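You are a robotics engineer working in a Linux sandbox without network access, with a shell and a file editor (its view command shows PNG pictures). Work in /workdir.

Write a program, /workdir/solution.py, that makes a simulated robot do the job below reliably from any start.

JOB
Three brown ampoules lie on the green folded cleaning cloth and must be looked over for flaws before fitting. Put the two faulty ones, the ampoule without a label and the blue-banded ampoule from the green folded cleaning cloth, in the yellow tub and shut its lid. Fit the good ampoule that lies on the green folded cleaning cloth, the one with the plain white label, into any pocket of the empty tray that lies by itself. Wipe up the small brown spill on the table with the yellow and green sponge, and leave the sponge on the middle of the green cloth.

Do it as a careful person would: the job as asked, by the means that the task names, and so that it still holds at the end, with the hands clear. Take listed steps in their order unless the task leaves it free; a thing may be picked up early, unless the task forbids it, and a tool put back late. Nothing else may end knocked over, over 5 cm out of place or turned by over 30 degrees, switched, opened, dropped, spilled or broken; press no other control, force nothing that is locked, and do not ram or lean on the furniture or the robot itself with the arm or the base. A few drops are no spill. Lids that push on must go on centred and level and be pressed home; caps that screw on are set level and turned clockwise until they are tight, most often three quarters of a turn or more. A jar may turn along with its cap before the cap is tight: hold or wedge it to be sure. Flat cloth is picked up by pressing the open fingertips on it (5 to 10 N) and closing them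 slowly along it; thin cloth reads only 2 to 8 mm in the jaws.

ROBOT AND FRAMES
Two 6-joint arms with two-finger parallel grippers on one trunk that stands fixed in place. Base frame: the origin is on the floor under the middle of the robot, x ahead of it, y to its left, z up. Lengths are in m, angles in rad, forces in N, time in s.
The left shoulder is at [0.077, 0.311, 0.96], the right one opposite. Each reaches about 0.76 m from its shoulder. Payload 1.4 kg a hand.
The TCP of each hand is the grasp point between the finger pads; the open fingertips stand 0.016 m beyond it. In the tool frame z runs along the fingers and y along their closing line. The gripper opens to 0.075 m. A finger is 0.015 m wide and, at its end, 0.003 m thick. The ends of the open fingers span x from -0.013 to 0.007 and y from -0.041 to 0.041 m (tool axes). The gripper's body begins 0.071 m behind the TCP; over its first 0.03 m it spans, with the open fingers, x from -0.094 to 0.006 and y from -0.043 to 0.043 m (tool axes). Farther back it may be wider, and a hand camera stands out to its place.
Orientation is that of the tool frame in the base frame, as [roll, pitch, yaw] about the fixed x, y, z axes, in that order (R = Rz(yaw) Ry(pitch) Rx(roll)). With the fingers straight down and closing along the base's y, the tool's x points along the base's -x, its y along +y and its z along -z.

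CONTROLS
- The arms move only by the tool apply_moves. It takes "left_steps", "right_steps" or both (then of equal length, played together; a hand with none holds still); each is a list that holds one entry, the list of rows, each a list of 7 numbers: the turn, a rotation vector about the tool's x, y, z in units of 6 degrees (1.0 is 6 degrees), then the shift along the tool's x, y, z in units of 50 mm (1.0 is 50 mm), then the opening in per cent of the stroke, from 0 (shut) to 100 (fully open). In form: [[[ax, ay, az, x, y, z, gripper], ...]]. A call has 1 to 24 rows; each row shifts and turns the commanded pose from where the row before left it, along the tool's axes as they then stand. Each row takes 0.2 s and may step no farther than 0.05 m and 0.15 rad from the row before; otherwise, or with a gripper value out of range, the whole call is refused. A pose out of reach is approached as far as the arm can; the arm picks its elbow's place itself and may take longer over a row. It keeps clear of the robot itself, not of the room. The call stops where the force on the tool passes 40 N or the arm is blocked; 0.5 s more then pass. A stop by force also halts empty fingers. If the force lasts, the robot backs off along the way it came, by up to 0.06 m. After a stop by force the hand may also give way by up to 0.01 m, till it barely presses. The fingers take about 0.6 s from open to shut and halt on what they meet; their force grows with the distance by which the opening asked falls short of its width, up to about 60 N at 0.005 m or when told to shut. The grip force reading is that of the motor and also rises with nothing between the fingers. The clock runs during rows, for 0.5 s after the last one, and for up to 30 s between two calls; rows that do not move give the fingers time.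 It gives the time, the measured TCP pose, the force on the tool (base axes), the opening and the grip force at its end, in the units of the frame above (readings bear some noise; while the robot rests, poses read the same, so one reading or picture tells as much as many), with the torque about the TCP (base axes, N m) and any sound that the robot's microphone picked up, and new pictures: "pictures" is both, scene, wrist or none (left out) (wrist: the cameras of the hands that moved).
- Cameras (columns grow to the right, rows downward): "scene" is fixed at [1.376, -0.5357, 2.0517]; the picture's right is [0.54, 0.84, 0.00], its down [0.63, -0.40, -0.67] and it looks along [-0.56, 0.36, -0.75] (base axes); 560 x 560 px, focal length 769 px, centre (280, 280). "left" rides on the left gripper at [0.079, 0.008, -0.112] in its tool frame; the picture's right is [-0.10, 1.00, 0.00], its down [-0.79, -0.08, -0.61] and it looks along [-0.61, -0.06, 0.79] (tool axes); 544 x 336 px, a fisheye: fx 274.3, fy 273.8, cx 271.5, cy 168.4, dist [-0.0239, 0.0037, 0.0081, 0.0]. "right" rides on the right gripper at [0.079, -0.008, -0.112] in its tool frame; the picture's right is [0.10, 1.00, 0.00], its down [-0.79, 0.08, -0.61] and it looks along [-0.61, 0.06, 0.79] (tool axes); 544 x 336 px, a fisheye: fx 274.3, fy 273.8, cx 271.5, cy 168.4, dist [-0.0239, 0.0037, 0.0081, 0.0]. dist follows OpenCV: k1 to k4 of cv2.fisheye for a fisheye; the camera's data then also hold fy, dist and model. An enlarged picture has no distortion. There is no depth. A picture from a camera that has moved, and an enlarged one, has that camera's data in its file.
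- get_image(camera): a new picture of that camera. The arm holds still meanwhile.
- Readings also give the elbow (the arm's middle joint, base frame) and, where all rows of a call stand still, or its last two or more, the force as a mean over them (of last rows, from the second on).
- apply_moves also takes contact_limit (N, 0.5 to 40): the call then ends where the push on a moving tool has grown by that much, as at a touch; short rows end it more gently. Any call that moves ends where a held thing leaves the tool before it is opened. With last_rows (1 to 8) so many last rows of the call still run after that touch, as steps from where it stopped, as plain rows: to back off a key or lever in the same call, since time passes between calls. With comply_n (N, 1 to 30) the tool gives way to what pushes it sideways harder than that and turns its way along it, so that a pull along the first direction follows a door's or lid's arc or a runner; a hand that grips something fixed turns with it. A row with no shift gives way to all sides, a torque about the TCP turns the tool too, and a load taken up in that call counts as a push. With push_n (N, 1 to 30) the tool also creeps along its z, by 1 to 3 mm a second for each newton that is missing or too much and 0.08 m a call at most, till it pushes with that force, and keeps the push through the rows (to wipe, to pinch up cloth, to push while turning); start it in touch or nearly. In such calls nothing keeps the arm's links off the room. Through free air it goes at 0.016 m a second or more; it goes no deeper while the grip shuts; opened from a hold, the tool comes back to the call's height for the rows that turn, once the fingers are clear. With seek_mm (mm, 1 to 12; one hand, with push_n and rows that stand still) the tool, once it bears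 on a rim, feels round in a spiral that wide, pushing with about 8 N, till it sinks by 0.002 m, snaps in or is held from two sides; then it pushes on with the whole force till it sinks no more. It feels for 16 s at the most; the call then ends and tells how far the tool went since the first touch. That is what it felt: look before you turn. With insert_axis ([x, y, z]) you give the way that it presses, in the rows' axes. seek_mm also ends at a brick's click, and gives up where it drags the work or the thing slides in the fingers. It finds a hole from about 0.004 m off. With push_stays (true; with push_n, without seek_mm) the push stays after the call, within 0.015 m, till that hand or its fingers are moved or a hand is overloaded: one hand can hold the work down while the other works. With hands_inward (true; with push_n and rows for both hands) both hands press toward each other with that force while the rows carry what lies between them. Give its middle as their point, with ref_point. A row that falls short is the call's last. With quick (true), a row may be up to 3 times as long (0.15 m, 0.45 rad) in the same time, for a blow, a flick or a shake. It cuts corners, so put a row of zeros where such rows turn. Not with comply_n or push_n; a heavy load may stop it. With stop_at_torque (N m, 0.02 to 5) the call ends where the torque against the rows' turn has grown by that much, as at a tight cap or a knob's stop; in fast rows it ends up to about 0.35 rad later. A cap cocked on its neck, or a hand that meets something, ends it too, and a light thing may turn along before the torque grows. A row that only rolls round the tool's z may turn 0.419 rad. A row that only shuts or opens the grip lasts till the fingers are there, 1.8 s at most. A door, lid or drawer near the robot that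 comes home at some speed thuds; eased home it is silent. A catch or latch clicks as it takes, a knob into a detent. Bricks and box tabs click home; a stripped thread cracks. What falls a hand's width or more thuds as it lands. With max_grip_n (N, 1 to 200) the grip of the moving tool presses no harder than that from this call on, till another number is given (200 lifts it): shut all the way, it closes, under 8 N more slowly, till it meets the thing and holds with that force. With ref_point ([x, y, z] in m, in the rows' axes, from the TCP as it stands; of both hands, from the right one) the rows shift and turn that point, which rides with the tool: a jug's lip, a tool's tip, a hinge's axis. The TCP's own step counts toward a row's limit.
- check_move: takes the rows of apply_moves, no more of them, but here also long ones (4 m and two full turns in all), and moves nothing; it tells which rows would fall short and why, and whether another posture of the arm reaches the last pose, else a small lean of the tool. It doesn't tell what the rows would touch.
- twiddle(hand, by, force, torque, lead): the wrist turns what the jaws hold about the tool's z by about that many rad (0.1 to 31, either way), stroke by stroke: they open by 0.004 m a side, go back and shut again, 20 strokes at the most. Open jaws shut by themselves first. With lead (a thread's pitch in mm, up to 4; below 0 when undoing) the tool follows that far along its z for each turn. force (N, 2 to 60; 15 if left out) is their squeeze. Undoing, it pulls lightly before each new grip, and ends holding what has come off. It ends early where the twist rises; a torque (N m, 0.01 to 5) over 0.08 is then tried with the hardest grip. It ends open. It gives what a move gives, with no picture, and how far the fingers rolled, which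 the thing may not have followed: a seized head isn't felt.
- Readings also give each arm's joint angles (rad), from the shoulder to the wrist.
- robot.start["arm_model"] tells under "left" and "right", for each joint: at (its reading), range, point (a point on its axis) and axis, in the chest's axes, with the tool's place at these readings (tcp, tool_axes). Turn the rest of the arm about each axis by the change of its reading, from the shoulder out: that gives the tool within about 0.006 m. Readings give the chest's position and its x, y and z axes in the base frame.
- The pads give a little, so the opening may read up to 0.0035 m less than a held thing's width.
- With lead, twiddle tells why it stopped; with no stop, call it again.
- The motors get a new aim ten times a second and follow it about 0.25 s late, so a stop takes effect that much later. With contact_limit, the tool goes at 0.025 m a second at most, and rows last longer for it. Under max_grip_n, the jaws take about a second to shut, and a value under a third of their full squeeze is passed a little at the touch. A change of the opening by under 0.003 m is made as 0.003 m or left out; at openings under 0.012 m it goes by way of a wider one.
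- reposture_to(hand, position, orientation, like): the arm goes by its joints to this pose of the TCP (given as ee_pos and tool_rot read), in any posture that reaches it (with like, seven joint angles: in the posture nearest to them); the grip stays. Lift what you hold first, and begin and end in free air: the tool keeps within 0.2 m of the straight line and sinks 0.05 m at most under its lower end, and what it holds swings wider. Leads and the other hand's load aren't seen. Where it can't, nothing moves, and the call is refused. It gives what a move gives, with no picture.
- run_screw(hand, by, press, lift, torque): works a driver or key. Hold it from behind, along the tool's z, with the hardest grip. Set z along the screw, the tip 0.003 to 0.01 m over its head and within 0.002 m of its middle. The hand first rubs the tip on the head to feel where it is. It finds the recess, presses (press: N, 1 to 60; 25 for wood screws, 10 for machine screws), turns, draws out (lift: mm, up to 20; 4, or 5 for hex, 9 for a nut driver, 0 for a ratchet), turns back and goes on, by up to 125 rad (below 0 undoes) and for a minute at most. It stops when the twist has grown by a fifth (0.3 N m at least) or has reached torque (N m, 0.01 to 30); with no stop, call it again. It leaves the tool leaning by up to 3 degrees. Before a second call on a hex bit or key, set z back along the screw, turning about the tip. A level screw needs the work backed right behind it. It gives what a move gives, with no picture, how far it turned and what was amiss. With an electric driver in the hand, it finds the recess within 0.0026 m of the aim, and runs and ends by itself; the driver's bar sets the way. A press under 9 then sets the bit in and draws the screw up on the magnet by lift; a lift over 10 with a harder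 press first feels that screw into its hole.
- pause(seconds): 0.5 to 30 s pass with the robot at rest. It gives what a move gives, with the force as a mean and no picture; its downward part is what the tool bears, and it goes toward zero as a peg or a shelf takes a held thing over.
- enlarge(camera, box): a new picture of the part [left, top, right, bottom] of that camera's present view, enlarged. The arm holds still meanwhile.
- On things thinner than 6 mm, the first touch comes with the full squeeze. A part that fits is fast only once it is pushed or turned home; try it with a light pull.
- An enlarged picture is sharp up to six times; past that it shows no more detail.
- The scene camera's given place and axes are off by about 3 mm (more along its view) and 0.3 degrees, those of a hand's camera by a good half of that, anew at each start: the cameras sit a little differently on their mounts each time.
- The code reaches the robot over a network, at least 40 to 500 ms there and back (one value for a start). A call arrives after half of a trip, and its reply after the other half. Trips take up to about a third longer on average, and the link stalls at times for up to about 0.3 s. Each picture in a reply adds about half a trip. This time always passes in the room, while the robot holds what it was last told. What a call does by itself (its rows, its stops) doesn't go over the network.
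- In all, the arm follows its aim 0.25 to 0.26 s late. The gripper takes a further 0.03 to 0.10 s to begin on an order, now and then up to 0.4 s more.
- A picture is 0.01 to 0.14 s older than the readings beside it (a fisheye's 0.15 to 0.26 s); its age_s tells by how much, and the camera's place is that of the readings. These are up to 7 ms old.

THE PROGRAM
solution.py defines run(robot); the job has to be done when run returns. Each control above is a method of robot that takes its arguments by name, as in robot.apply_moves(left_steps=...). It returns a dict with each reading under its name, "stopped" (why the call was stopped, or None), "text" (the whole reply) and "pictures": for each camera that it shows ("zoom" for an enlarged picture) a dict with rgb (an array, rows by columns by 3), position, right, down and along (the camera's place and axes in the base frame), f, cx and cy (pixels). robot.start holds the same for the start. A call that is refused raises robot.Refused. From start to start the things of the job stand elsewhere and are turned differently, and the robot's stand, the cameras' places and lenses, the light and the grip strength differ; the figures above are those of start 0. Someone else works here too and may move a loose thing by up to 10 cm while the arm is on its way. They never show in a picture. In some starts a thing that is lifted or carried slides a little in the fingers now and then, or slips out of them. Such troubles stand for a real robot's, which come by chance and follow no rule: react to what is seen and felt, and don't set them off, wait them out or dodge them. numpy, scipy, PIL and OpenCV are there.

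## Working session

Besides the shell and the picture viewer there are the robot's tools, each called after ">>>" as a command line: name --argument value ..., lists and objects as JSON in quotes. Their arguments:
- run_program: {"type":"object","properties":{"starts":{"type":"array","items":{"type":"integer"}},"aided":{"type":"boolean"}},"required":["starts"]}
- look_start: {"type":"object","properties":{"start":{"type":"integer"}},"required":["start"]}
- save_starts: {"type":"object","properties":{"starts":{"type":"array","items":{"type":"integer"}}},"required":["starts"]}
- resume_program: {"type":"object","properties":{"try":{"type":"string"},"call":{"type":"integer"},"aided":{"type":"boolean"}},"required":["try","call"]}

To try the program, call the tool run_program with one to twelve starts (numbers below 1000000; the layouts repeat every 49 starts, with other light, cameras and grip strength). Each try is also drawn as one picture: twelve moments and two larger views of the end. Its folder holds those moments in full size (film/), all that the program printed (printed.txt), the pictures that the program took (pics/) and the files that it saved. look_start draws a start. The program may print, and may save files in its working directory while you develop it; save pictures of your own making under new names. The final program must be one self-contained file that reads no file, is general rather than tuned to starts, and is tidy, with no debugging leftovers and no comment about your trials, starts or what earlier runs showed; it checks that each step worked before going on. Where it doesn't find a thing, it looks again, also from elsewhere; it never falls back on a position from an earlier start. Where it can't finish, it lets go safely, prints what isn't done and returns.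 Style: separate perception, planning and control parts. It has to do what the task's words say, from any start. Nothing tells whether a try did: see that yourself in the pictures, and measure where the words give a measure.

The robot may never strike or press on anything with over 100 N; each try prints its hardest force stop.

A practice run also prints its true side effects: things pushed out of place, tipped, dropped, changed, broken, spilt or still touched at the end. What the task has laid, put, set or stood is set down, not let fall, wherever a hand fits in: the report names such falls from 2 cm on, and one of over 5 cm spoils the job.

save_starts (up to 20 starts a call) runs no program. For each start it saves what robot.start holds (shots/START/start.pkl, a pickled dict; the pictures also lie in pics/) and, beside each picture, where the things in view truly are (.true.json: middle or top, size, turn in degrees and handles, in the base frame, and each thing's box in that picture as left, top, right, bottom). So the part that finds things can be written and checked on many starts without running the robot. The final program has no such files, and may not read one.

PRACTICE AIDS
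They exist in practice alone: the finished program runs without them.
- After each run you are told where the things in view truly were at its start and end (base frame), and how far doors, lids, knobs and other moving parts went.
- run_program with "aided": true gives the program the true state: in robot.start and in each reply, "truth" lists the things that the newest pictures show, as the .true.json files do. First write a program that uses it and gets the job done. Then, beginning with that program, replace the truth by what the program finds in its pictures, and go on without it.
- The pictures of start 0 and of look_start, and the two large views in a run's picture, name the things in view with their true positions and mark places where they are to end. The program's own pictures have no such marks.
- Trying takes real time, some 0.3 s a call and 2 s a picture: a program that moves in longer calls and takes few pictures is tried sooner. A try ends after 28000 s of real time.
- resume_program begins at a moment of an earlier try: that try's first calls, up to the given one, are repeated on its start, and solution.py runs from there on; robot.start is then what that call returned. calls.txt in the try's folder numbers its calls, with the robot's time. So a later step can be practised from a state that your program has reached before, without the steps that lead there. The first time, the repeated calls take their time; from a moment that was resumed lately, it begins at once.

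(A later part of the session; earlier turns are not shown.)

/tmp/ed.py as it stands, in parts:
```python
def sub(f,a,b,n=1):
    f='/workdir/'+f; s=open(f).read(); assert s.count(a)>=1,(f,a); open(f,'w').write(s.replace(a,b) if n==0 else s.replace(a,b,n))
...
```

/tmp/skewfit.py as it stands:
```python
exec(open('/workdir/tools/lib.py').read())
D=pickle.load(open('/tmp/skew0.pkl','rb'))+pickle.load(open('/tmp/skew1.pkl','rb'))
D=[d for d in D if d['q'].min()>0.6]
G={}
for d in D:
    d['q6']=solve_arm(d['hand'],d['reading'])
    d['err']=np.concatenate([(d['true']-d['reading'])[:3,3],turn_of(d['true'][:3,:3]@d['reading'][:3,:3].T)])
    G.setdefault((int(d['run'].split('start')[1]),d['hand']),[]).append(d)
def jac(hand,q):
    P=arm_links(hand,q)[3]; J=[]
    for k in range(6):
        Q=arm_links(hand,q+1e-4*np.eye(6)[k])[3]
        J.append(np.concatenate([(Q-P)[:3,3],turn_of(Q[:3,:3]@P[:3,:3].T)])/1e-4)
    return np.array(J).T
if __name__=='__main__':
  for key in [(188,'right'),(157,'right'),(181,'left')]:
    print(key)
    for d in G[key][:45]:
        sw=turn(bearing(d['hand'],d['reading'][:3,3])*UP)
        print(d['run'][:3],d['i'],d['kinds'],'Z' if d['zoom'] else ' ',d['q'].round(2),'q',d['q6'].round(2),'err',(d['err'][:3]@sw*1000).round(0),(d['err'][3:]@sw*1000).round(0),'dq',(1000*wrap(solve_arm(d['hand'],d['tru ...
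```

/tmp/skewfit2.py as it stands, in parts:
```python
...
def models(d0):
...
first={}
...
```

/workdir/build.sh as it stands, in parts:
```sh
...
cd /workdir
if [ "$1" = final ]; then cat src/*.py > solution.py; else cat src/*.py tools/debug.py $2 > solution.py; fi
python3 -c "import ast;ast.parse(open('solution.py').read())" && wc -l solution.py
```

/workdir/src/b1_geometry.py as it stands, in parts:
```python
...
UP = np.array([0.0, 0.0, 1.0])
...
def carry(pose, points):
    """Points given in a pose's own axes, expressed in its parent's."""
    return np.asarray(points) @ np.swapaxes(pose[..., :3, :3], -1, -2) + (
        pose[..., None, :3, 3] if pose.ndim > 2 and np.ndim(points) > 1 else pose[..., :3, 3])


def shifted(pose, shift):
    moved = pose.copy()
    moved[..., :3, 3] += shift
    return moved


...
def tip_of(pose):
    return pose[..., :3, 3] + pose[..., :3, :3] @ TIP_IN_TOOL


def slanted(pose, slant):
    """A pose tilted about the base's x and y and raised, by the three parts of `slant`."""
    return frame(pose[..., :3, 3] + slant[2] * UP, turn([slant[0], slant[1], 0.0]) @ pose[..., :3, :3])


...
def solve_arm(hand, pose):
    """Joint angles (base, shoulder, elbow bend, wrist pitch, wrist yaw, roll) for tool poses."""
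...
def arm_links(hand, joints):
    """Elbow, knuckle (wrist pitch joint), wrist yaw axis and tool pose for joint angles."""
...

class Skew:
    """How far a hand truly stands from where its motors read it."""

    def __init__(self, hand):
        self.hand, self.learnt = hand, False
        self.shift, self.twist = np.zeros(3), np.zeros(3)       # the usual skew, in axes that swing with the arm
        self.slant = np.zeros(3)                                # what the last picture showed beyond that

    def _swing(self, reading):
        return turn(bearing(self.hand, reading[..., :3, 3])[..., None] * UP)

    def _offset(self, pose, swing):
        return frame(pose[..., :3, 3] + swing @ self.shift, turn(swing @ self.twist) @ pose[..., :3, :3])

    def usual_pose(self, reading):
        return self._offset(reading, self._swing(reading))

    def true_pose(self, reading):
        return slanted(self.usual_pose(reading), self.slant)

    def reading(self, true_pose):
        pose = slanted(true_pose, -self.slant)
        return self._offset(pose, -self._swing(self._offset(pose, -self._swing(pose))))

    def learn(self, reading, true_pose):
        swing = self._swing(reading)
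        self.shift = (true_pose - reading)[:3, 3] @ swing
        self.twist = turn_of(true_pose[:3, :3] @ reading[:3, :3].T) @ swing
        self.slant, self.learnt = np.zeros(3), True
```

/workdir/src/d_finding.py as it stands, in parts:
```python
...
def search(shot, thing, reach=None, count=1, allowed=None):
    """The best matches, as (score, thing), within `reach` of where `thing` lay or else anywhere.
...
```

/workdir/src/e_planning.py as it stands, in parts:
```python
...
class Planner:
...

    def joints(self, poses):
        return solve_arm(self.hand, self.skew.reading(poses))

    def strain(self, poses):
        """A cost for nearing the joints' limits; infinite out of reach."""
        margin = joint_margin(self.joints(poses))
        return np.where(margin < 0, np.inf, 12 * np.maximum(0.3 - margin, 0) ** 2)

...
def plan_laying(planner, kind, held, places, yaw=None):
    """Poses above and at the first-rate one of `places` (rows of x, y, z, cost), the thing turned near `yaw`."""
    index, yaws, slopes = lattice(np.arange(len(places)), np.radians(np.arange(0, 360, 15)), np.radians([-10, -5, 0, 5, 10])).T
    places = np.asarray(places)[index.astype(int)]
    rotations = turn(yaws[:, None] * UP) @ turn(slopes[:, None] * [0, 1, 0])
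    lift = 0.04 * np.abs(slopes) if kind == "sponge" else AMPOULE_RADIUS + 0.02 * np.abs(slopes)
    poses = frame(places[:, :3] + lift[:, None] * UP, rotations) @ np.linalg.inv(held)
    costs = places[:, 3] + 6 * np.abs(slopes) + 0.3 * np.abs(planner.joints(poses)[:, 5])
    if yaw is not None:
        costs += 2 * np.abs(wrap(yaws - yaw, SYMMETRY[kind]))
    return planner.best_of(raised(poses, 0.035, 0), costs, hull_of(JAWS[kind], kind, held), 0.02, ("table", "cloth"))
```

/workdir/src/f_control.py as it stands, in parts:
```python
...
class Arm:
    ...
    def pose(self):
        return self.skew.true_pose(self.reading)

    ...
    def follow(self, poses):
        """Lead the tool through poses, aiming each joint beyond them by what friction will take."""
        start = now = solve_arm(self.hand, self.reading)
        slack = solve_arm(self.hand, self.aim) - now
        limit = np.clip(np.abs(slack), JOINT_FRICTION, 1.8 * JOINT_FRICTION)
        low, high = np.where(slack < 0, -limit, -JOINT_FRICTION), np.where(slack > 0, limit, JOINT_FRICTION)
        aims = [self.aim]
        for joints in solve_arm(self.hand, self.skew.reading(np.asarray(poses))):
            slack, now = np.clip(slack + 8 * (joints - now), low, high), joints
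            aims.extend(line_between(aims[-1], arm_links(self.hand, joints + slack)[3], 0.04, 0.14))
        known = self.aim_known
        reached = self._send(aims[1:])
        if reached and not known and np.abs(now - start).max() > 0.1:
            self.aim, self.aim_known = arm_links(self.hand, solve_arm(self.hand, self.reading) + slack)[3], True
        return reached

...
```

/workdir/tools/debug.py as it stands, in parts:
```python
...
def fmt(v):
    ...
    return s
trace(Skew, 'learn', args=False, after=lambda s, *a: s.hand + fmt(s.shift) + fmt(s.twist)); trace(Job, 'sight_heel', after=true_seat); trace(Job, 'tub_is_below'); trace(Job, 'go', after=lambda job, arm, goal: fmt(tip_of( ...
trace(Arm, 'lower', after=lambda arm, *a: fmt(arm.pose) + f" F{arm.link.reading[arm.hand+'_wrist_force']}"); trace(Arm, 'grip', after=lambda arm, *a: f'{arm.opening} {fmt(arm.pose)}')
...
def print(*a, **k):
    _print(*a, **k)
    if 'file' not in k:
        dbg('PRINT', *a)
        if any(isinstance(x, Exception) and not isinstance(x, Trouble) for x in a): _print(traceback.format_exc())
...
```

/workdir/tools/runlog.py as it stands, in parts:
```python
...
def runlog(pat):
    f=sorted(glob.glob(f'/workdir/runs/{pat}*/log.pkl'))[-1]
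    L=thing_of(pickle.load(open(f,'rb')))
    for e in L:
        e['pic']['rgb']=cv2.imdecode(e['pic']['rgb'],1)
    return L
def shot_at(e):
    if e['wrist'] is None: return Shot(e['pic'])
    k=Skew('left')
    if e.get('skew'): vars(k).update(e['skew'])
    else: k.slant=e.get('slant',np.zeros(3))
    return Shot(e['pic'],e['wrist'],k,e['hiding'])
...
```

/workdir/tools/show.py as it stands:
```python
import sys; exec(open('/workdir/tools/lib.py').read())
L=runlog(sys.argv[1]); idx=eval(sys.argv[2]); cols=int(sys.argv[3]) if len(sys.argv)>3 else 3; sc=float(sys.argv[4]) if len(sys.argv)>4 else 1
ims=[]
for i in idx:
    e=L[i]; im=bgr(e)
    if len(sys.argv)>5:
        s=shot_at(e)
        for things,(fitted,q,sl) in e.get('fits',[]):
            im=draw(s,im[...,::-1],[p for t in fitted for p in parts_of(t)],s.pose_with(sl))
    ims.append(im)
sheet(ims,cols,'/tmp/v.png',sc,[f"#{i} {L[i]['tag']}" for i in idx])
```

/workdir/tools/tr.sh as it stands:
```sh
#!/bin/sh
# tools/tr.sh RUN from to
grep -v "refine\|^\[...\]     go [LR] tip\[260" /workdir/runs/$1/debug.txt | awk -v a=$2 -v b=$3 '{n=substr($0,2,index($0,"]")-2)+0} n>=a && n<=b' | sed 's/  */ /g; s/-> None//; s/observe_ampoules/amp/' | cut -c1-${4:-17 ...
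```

```bash
cd /workdir && cat > /tmp/skewfit4.py <<'E'
__name__='x'
exec(open('/tmp/skewfit.py').read())
W=np.array([.002]*3+[.008]*3)
def lever(hand,q,com=np.array([-0.02,0,-0.1])):
    z=lambda q: carry(arm_links(hand,q)[3],com)[2]
    return np.array([-(z(q+1e-4*np.eye(6)[k])-z(q))/1e-4 for k in range(6)])
blocks=[]
for key,ds in sorted(G.items()):
    seen=[]; use=[]
    for d in ds:
        if d['kinds']!=['tray'] or d['q'].min()<0.9 or any(np.abs(d['q6']-s).max()<0.05 for s in seen): continue
        if d['i']>0 and d['tag'] not in ('inspect','take_stock','find_ampoule','pick','fit_good_ampoule','survey'): continue
        seen.append(d['q6']); use.append(d)
    if len(use)<4: continue
    J=np.array([jac(key[1],d['q6']) for d in use]); E=np.array([d['err'] for d in use]); T=np.array([lever(key[1],d['q6']) for d in use])
    Mt=[]
    for d in use:
        R=d['reading'][:3,:3]; m=np.zeros((6,6)); m[:3,:3]=R; m[3:,3:]=R; Mt.append(m)
    Mt=np.array(Mt)
    own=np.concatenate([J*0.05,Mt*([.002]*3+[.004]*3)],axis=2)/W[:,None]
    feats={'sag':(J*T[:,None,:])[:,:,1:5]*0.3,'mount':Mt*([.02]*3+[.03]*3),'z':np.tile(np.eye(6)[:,2:3]*0.01,(len(use),1,1)),'const':J*0.05}
    blocks.append((key,own.reshape(-1,12),{k:(v/W[:,None]).reshape(-1,v.shape[2]) for k,v in feats.items()},(E/W).ravel(),use))
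for names in ([],['mount'],['sag'],['sag','mount'],['sag','mount','z','const']):
    w=[np.ones(len(b[3])) for b in blocks]
    for it in range(6):
        H=0;g=0;Ps=[]
        for (key,A,F,y,use),ww in zip(blocks,w):
            B=np.hstack([F[n] for n in names]+[np.zeros((len(y),1))]); P=np.linalg.inv(A@A.T+np.diag(1/ww)); Ps.append((B,P))
            H=H+B.T@P@B; g=g+B.T@P@y
        c=np.linalg.solve(H+np.eye(len(H)),g); R=[];X=[]
        for k,((key,A,F,y,use),(B,P)) in enumerate(zip(blocks,Ps)):
            x=A.T@P@(y-B@c); r=y-B@c-A@x; R.append(r.reshape(-1,6)*W*1000); w[k]=1/(1+(r/2)**2); X.append(x[:6]*50)
    R=np.vstack(R); print(names,'rms',np.sqrt((R**2).mean(0)).round(1),'mad',(1.48*np.median(np.abs(R),0)).round(1),c.round(2), 'dq std',np.std(X,0).round(0),'mean',np.mean(X,0).round(0))
print(np.corrcoef(np.array(X).T).round(2))
for (key,A,F,y,use) in blocks:
    if key==(98,'left'):
        for d in use: print(d['run'][:3],d['i'],d['zoom'],d['q6'].round(2),(tip_of(d['reading'])*1000).round(),(d['err']*1000).round())
E
python3 /tmp/skewfit4.py | cut -c1-260
```

```text
[] rms [ 3.7  3.5  4.2  5.8 11.6 11. ] mad [ 1.7  2.4  4.4  4.9 11.6  6.1] [0.] dq std [20. 24. 34. 47. 21. 29.] mean [ -2. -14.   6.  10.  10. -12.]
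['mount'] rms [ 3.6  3.8  3.8  6.1  9.4 11.4] mad [1.8 2.8 3.9 6.1 9.5 6.6] [ 0.33 -0.09  0.   -0.59  0.08 -0.1   0.  ] dq std [19. 25. 35. 48. 22. 29.] mean [ 6. -8. -7. 11. -5. -0.]
['sag'] rms [ 3.7  3.5  3.1  6.   8.4 11.1] mad [2.2 2.5 2.9 5.4 7.8 6.4] [0.52 0.03 0.2  2.7  0.  ] dq std [20. 25. 31. 45. 21. 29.] mean [ -2. -77.   6.  10.  11. -12.]
['sag', 'mount'] rms [ 3.5  3.7  3.   5.8  7.5 11.2] mad [1.9 2.8 2.7 5.6 6.  6.3] [ 0.5  -0.06  0.71  2.02  0.33 -0.15  0.2  -0.15  0.26 -0.21  0.  ] dq std [19. 26. 33. 45. 22. 30.] mean [  3. -76.  -2.  18.   9.  -1.]
['sag', 'mount', 'z', 'const'] rms [ 3.5  3.6  2.9  5.9  7.6 11.1] mad [1.8 2.6 2.7 5.1 6.2 6.4] [ 0.6  -0.14  1.06  2.28  0.41 -0.06  0.63 -0.05  0.32 -0.11  0.94 -0.07 -1.69  0.13  0.26  0.26 -0.18  0.  ] dq std [19. 25. 31. 44. 22. 30.] mean [-0. -3.  0.  0
[[ 1.   -0.29  0.22 -0.1  -0.26  0.24]
 [-0.29  1.   -0.92  0.85  0.2  -0.33]
 [ 0.22 -0.92  1.   -0.88 -0.34  0.4 ]
 [-0.1   0.85 -0.88  1.    0.19 -0.24]
 [-0.26  0.2  -0.34  0.19  1.   -0.46]
 [ 0.24 -0.33  0.4  -0.24 -0.46  1.  ]]
020 3 False [-0.31  0.81  1.03  0.94 -0.01  0.  ] [480. 166. 817.] [ -7.   4.  10.  10. -20.  -9.]
020 8 False [-0.29  0.78  1.09  0.93  0.   -0.  ] [472. 178. 814.] [ -7.   3.  10.  10. -20. -12.]
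020 17 False [-0.4   0.87  0.92  0.99 -0.01  0.  ] [478. 121. 814.] [ -6.   4.   9.  10. -18.  -9.]
020 19 False [-0.71  0.96  0.76  1.07 -0.01  0.  ] [416.  -9. 813.] [ -6.   2.   2.  -3. -30. -12.]
020 21 False [-0.78  0.92  1.11  0.53  0.33 -0.74] [441. -38. 753.] [ -6.   1.   1.  -0. -15. -14.]
020 24 True [-0.79  0.93  1.16  0.45  0.35 -0.74] [442. -38. 740.] [ -5.   1.   0.   1.  -1. -13.]
020 26 True [-0.8   0.93  1.22  0.37  0.38 -0.75] [441. -38. 733.] [ -5.   1.   0.   2.   1. -12.]
020 28 True [-0.8   0.86  1.2   0.46  0.38 -0.75] [441. -37. 767.] [ -5.   0.   0.   2.   3. -13.]
020 35 False [-0.3   0.57  1.39  0.84  0.   -0.  ] [422. 190. 828.] [-10.   4.   8.   2. -37.  -9.]
020 36 False [-0.25  0.51  1.48  0.83 -0.01  0.  ] [407. 210. 828.] [-11.   2.   6.   2. -46. -11.]
020 37 False [-0.32  0.49  1.64  0.51  0.01 -0.06] [423. 177. 801.] [-11.   5.   7.   5. -38.  -5.]
020 38 False [-0.27  0.48  1.67  0.48  0.04 -0.14] [425. 199. 798.] [-10.   2.   5.  -1. -40. -15.]
020 40 False [-0.33  0.65  1.39  0.6  -0.07  0.19] [467. 157. 799.] [ -8.   8.   9.   8. -34.  -7.]
020 43 False [-0.31  0.88  0.88  1.07 -0.01  0.  ] [485. 159. 825.] [ -7.   2.  10.   9. -24. -13.]
020 46 False [-0.39  0.58  1.37  0.83 -0.01 -0.  ] [415. 151. 827.] [-10.   4.  10.  14. -32.  -3.]
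020 48 False [-0.48  0.49  1.3   1.06  0.08 -0.87] [386. 109. 880.] [ -9.  -3.   7.   4. -24.  -8.]
022 4 False [-0.71  0.9   0.87  1.01 -0.01  0.  ] [411.  -0. 814.] [ -6.   2.   3.  -1. -27. -10.]
022 36 False [-0.34  0.51  1.28  1.    0.01 -0.01] [417. 173. 877.] [-10.  -2.   8.   3. -33.  -2.]
022 42 False [-0.3   0.65  1.02  1.14 -0.01  0.  ] [452. 178. 887.] [ -9.   0.   9.   3. -35.  -0.]
```

```bash
cd /workdir && cat > /tmp/skewfit5.py <<'E'
src=open('/tmp/skewfit2.py').read().split('for k,v in sorted(res')[0]
exec(src)
import os
rows=[]
for f in sorted(glob.glob('/workdir/runs/*/log.pkl')):
    r=f.split('/')[-2]
    if int(r[:3])<18: continue
    n=int(r.split('start')[1]); L=None; last=None; kind=None
    for line in open(f'/workdir/runs/{r}/debug.txt'):
        m=re.search(r'observe_ampoules #(\d+) (\w+) -> True',line)
        if m: last=int(m.group(1))
        if '> ' in line[:9]: kind=line.split()[-3:] if '> pick' in line else None
        m=re.search(r'lower ([LR]) tip\[(\S+), (\S+), (\d+)\] t(\d+) 0.033 -> True tip\[(\S+), (\S+), (\d+)\]',line)
        if m and kind and last is not None and int(m.group(4))>748:
            L=L or runlog(r); e=L[last]; hand='left' if m.group(1)=='L' else 'right'
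            if (n,hand) not in first or e['tag']!='pick' or not e.get('fits'): continue
            s=shot_at(e); believed=slanted(s.wrist,e['fits'][-1][1][2]); R=e['wrist']
            if abs(np.degrees(np.arccos(-believed[2,2]))-int(m.group(5)))>5: continue
            corr=(tip_of(believed)-tip_of(R))[2]*1000; obs=740-(int(m.group(8))-corr)
            M=models(first[n,hand]); R2=shifted(R,-0.05*UP)
            rows.append([obs,int(m.group(5))]+[(tip_of(M[k](R2))-tip_of(R2))[2]*1000 for k in ('none','swing','joints','ridge')])
            if int(m.group(5))>20: print(r,hand,np.round(rows[-1]))
rows=np.array(rows); d=rows[:,2:]-rows[:,:1]
for sel in (rows[:,1]<=20,rows[:,1]>20): print(sel.sum(),'mean',d[sel].mean(0).round(1),'std',d[sel].std(0).round(1),'max',np.abs(d[sel]).max(0).round(0))
E
python3 /tmp/skewfit5.py
```

```text
020_start55 right [-8. 42.  0.  4.  8.  6.]
020_start91 right [-1. 43.  0.  7. 16. 12.]
020_start91 right [-2. 42.  0.  7. 14. 10.]
022_start55 right [-7. 42.  0.  4.  8.  6.]
022_start91 right [-2. 42.  0.  7. 13. 10.]
027_start157 right [-27.  43.   0.  -2. -17. -12.]
027_start157 right [-24.  42.   0.  -2. -18. -13.]
027_start181 right [-11.  42.   0.   0.   2.   1.]
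66 mean [0.5 6.9 7.7 6.8] std [1.  4.1 5.3 4.7] max [ 5. 15. 21. 17.]
8 mean [10.1 13.2 13.3 12.5] std [9.5 6.2 3.3 1.3] max [27. 25. 16. 15.]
```

```bash
cd /workdir && cat > /tmp/e1.py <<'E'
exec(open('/tmp/ed.py').read())
f='src/b1_geometry.py'
s=open(f).read()
s=s[:s.index('\nclass Skew:')].rstrip('\n')+'''


class Skew:
    """How far a hand truly stands from where its motors read it."""

    def __init__(self, hand):
        self.hand, self.learnt = hand, False
        self.offsets = np.zeros(6)          # of the joints
        self.slant = np.zeros(3)            # what the last picture showed beyond them

    def usual_pose(self, reading):
        return arm_links(self.hand, solve_arm(self.hand, reading) + self.offsets)[3]

    def true_pose(self, reading):
        return slanted(self.usual_pose(reading), self.slant)

    def joints(self, true_pose):
        """What the joints read when the hand truly stands at a pose."""
        return solve_arm(self.hand, slanted(true_pose, -self.slant)) - self.offsets

    def reading(self, true_pose):
        return arm_links(self.hand, self.joints(true_pose))[3]

    def learn(self, reading, true_pose):
        self.offsets = solve_arm(self.hand, true_pose) - solve_arm(self.hand, reading)
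        self.slant, self.learnt = np.zeros(3), True
'''
open(f,'w').write(s)
f='src/e_planning.py'
sub(f,'''    def joints(self, poses):
        return solve_arm(self.hand, self.skew.reading(poses))

''','')
sub(f,'self.joints(','self.skew.joints(',0)
sub(f,'planner.joints(','planner.skew.joints(',0)
sub('src/f_control.py','solve_arm(self.hand, self.skew.reading(np.asarray(poses)))','self.skew.joints(np.asarray(poses))')
sub('tools/debug.py',"s.hand + fmt(s.shift) + fmt(s.twist)","s.hand + str((1000 * s.offsets).round())")
E
cat /tmp/ed.py; python3 /tmp/e1.py; cat tools/mock.py; cat runs/027_start181/printed.txt; grep -n "> wipe" runs/027_start181/debug.txt
```

```text
def sub(f,a,b,n=1):
    f='/workdir/'+f; s=open(f).read(); assert s.count(a)>=1,(f,a); open(f,'w').write(s.replace(a,b) if n==0 else s.replace(a,b,n))
def between(f,a,b,new):
    f='/workdir/'+f; s=open(f).read(); i=s.index(a); j=s.index(b,i) if b else len(s); open(f,'w').write(s[:i]+new+s[j:])
# kinematic dry run of the whole job: ideal arms, true places instead of pictures
exec(open('/workdir/tools/lib.py').read())
import time
def world(i):
    L=layout(i%49); P=lambda p,z=TABLE_Z:np.array([p[0],p[1],z])
    T=dict(cloth=Thing('cloth',P(L['cloth'])),tray=Thing('tray',P(L['tray'])),spill=Thing('spill',P(L['tray']+[0,-0.17])),
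      sponge=Thing('sponge',P(L['sponge']),L['sponge'][2]),tub=Thing('tub',P(L['tub']),L['tub'][2],np.radians(120)))
    for n,y in(('plain',-0.055),('blue',0),('bare',0.05)): T[n]=Thing('ampoule',P(L['cloth']+[0.006,y],0.7452),ground='cloth')
    if i>=49:
        g=np.random.default_rng(i)
        for n,s in(('tub',.006),('sponge',.006),('tray',.004),('spill',.005)): T[n]=replace(T[n],position=T[n].position+[*g.normal(0,s,2),0],yaw=T[n].yaw+g.normal(0,.05 if n!='tray' else .02))
    return T
class FakeLink:
    def __init__(s,robot): s.reading=dict(robot); s.sounds=''; s.at_rest=True
    def call(s,*a,**k): pass
    def scene(s): return None
class FakeArm(Arm):
    reading=None; opening=0.075
    def __init__(s,link,hand): s.link,s.hand,s.skew,s.load=link,hand,Skew(hand),None; s.reading=rpose(link.reading,hand); s.worst=1; s.job=None
    def follow(s,poses):
        poses=np.asarray(poses); q=solve_arm(s.hand,s.skew.reading(poses)); m=joint_margin(q).min()
        if m<s.worst: s.worst=m; s.where=STEP[0]
        s.reading=s.skew.reading(poses[-1]); return True
    def lower(s,start,depth,*a,**k): s.move(shifted(start,-(0.012 if s.load or s.opening!=.075 else 0.01)*UP)); s.link.sounds='click'; return True
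    def grip(s,width,force=None): s.opening=width if width>0 else {.032:.0095,.075:.05}.get(s.opening,0) if force and STEP[0]!='shut_lid' else 0
    def look(s,*a,**k): return None
Link,Arm=FakeLink,FakeArm; STEP=['']; EV=[]
def free(self,shots,radius):
    pts=lattice(span(.24+radius,.62,.01),span(-.45,.42,.01),[TABLE_Z]); ok=np.ones(len(pts),bool)
    for n,t in self.things.items():
        for pose,half in boxes_of(t) or [(t.pose,np.array([.03,.03,0]))]:
            if pose[2,3]<.8: ok&=np.linalg.norm(np.maximum(np.abs(carry(np.linalg.inv(pose),pts))-half,0)[:,:2],axis=1)>radius
    tr=self.things['tray'].position; ok&=(pts[:,0]>tr[0]-0.085+radius)&(pts[:,0]<tr[0]+.2)&(pts[:,1]>tr[1]-.27)
    return pts[ok]
World.free_places=free; World.notice_moves=lambda *a:None
lies_seated=lambda *a:True; spill_left=lambda *a:(0,None,True)
class Fake(Job):
    def take_stock(s):
        s.truth=world(s.i); s.things.update({k:v for k,v in s.truth.items() if k in NAMES})
        for a in s.arms.values(): s.park(a)
        for h in('right','left','right'): s.inspect(s.arms[h],'tray')
        s.inspect(s.nearest_arm(s.things['tub'].position),'tub')
        if s.i>=49:
            g=np.random.default_rng(s.i+1)
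            for a in s.arms.values(): a.skew.shift=g.normal(0,[.006,.008,.003]); a.skew.twist=g.normal(0,[.025,.045,.035])
    def survey(s,names): return names
    def glance(s,arm,target=None,lid_moved=False): return True
    def spot(s,arm,label,near,reach):
        s.things.update({k:v for k,v in s.truth.items() if v.kind=='ampoule'}); return label in s.things
    def pick(s,arm,name,p):
        Job.pick(s,arm,name,p); s.truth.pop(name,None); EV.append(f"{name[:2]}{arm.hand[0].upper()}{np.degrees(np.arccos(-arm.pose[2,2])):.0f}")
    def leave(s,arm,pose): Job.leave(s,arm,pose); s.truth[arm.load[0]]=s.things[arm.load[0]]
    def drag_sponge(s): EV.append('DRAG'); Job.drag_sponge(s)
    def tub_is_below(s,arm): return True
    def sight_tray(s,arm): pass
    def sight_seat(s,*a): return frame([0.0005,a[-1],SEATED_HEIGHT])
    def lead_into_pocket(s,arm,pocket,slope):
        if slope<.38: EV.append(f'slope{np.degrees(slope):.0f}')
        return Job.lead_into_pocket(s,arm,pocket,slope)
    def sight_heel(s,arm): return heel_of(np.linalg.inv(s.things['tray'].pose)@arm.pose@arm.load[2])
    def push_lid(s,arm,plan,goal,lag): EV.append(f"l{arm.hand[0].upper()}{plan.cost:.0f}"); return Job.push_lid(s,arm,plan,goal,lag)
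for n in('discard','shut_lid','fit_good_ampoule','wipe','rest_sponge','clear_hands'):
    def w(s,*a,n=n): STEP[0]=n; return getattr(Job,n)(s,*a)
    setattr(Fake,n,w)
_print=print
def print(*a):
    if not a[0].startswith('done'): EV.append('!!'+' '.join(map(str,a))[:70])
if __name__=='__main__':
  for i in eval(sys.argv[1]):
    t=time.time(); EV.clear(); j=Fake(start(i%49)); j.i=i; j.run()
    lim=[f"LIMIT {a.hand} {a.worst:.2f} {a.where}" for a in j.arms.values() if a.worst<-0.03]
    ev=[e for k,e in enumerate(EV) if e not in EV[:k] or not e.startswith('!!')]
    _print(i,f'({i%49})',*ev,*lim,f'{time.time()-t:.0f}s',flush=True)
done: find the things
done: put the ampoule without a label in the tub
done: put the blue-banded ampoule in the tub
done: shut the tub's lid
done: fit the good ampoule into the tray
done: wipe up the spill
done: leave the sponge on the middle of the cloth
done: clear the hands
156:[148] > wipe 
```

```bash
cd /workdir && tools/tr.sh 027_start181 0 3 200; tools/tr.sh 027_start181 148 260 200; echo; tools/tr.sh 027_start234 0 400 200 | sed -n '/> rest_sponge/,$p' | head -50
```

```text
[ 0] > take_stock 
[ 1] sight #0 -> {cloth[401, 120, 720] y0} 
[ 1] sight #0 -> {tub[532, -70, 720] y158 lid121} 
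[ 1] sight #0 -> {tray[341, -79, 720] y-0} 
[ 1] sight #0 -> {sponge[465, -237, 720] y8} 
[ 1] sight #0 -> {spill[335, -249, 720] y0} 
[ 2] > inspect R tray
[ 3] go R tip[285, -123, 868] t7  [-4.9, -0.3, -3.4]
[148] lies_seated #34 -> True 
[148] PRINT done: fit the good ampoule into the tray
[148] > wipe 
[148] > inspect L cloth
[149] go L tip[325, 139, 878] t7  [-1.4, 0.4, 0.1]
[151] sight #35 -> {cloth[389, 125, 720] y0, tray[340, -77, 720] y-0} 
[151] > inspect R sponge
[153] go R tip[405, -244, 872] t7  [-1.2, -0.3, -1.7]
[155] sight #36 -> {tub[530, -71, 720] y157 lid-0, tray[337, -78, 720] y-0, sponge[461, -239, 720] y8} 
[155] > inspect R spill
[156] go R tip[295, -260, 815] t7  [1.4, -0.1, -0.2]
[158] sight #37 -> {spill[341, -256, 720] y0, tray[342, -77, 720] y-0} 
[158] > pick R sponge
[159] grip R 0.075  0.075 tip[296, -260, 816] t8
[160] go R tip[450, -240, 786] t18  [4.0, 0.3, 0.7]
[162] sight #38 -> {sponge[460, -240, 720] y8} 
[170] lower R tip[460, -240, 731] t18 0.03 -> True tip[461, -241, 719] t18 F[-0.3, 1.2, 8.7]
[172] grip R 0 9  0.0496 tip[459, -241, 724] t18
[174] go R tip[341, -256, 762] t18  [1.0, -0.4, 0.4]
[185] lower R tip[341, -256, 739] t18 0.036 -> True tip[340, -257, 718] t18 F[-5.7, -0.5, 17.6]
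[186] opening (0.021, 0.038)
[187] opening (0.021, 0.034)
[190] go R tip[346, -380, 778] t7  [-0.1, -2.1, 0.6]
[192] spill_left #39 -> (0, [340.8, -256.3, 720.0], True) 
[192] PRINT done: wipe up the spill
[192] > rest_sponge 
[193] sight #40 -> {cloth[402, 114, 720] y0} 
[193] sight #40 -> {} 
[193] sight #40 -> {tray[340, -78, 720] y-0} 
[193] > lay R Plan(0.0)
[195] go R tip[389, 125, 782] t18  [-2.8, -1.7, -0.5]
[202] lower R tip[389, 125, 757] t18 0.033 -> True tip[391, 127, 749] t19 F[3.5, 3.7, 2.5]
[204] grip R 0.075  0.0747 tip[391, 128, 750] t19
[205] > inspect L sponge
[208] go L tip[348, 150, 892] t7  [-3.2, -2.0, -2.1]
[210] sight #41 -> {cloth[387, 128, 720] y0, sponge[392, 132, 740] y60} 
[210] PRINT done: leave the sponge on the middle of the cloth
[211] PRINT done: clear the hands
[211] cpu 22.332187695 wall 834.9710528850555

[227] > rest_sponge 
[228] sight #48 -> {cloth[445, 126, 720] y0} 
[228] sight #48 -> {tub[562, -165, 720] y95 lid1} 
[228] sight #48 -> {tray[383, -80, 720] y-1} 
[228] > lay R Plan(0.1)
[230] go R tip[432, 113, 783] t24  [-2.1, 0.3, 1.6]
[238] lower R tip[432, 113, 758] t24 0.033 -> True tip[434, 115, 744] t24 F[-1.9, -0.6, 1.9]
[240] grip R 0.075  0.075 tip[433, 114, 744] t24
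[241] > inspect L sponge
[244] go L tip[391, 136, 892] t7  [1.5, -2.1, -0.3]
[246] sight #49 -> {cloth[431, 115, 720] y0, tray[383, -83, 720] y-1} 
[247] sight #50 -> {cloth[444, 125, 720] y0} 
[247] sight #50 -> {tub[563, -165, 720] y95 lid1} 
[247] sight #50 -> {tray[383, -80, 720] y-1} 
[247] sight #50 -> {} 
[248] go L tip[355, 88, 949] t7  [-0.0, -0.8, 1.8]
[250] sight #51 -> {cloth[429, 116, 720] y0, tray[380, -79, 720] y-0} 
[251] sight #52 -> {cloth[445, 126, 720] y0} 
[251] sight #52 -> {tub[562, -165, 720] y95 lid1} 
[251] sight #52 -> {tray[383, -80, 720] y-1} 
[251] sight #52 -> {} 
[252] go L tip[407, 194, 949] t7  [-1.2, -0.0, 1.1]
[254] sight #53 -> {cloth[441, 113, 720] y0} 
[254] > survey (sponge)
[255] sight #54 -> {} 
[257] go R tip[355, -257, 943] t7  [-0.1, 0.4, -0.0]
[259] sight #55 -> {} 
[261] go L tip[346, 153, 943] t7  [-1.9, -0.6, -1.1]
[263] sight #56 -> {} 
[265] go R tip[352, -113, 943] t7  [2.1, 2.2, -0.3]
[267] sight #57 -> {} 
[268] go R tip[442, -344, 929] t13  [-0.9, -0.1, -2.4]
[270] sight #58 -> {} 
[272] go L tip[459, 70, 929] t13  [-0.4, -1.1, 0.9]
[274] sight #59 -> {} 
[275] go L tip[334, 286, 943] t7  [0.1, 1.0, 1.4]
[277] sight #60 -> {} 
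[277] PRINT trouble: the sponge was not found
[277] > recover 
[278] > rest_sponge 
[278] > inspect L sponge
[279] go L tip[391, 136, 892] t7  [-0.1, -1.5, -0.9]
[281] sight #61 -> {cloth[431, 115, 720] y0, tray[382, -84, 720] y-1} 
[282] sight #62 -> {cloth[444, 125, 720] y0} 
[282] sight #62 -> {tub[563, -165, 720] y95 lid1} 
[282] sight #62 -> {tray[383, -80, 720] y-1} 
[282] sight #62 -> {} 
[283] go L tip[355, 88, 949] t7  [1.6, -0.8, 5.7]
[285] sight #63 -> {cloth[430, 116, 720] y0, tray[380, -79, 720] y0} 
[286] sight #64 -> {cloth[446, 126, 720] y0} 
```

```bash
cd /workdir && python3 tools/show.py 027_start181 "[37,38,39,41]" 2 1 && cp /tmp/v.png /tmp/v1.png && python3 tools/show.py 027_start234 "[49,51,53,50]" 2 1 1; grep "refine #49\|refine #51\|refine #53" runs/027_start234/debug.txt; sed -n '170,200p' runs/027_start181/calls.txt | cut -c1-150
```

```text
[246]       refine #49 ['tray'] (0.836) [-21.5, -1.8, 2.8]
[250]       refine #51 ['tray'] (0.818) [-19.8, -3.9, 3.1]
170 332.5 s apply_moves
171 334.2 s apply_moves
172 337.0 s apply_moves
173 338.9 s apply_moves
174 341.6 s apply_moves
175 343.2 s apply_moves
176 344.5 s apply_moves
177 345.8 s apply_moves
178 347.1 s apply_moves
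179 348.4 s apply_moves
180 349.8 s apply_moves
181 351.1 s apply_moves
182 352.4 s apply_moves
183 353.6 s apply_moves
184 355.0 s apply_moves
185 356.3 s apply_moves
186 362.2 s apply_moves
187 368.3 s apply_moves
188 369.7 s apply_moves
189 371.9 s apply_moves
190 374.4 s apply_moves
191 375.9 s pause
192 376.5 s enlarge
193 377.4 s get_image
194 384.2 s apply_moves
195 386.8 s apply_moves
196 388.4 s apply_moves
197 389.6 s apply_moves
198 390.9 s apply_moves
199 392.3 s apply_moves
200 393.5 s apply_moves
```

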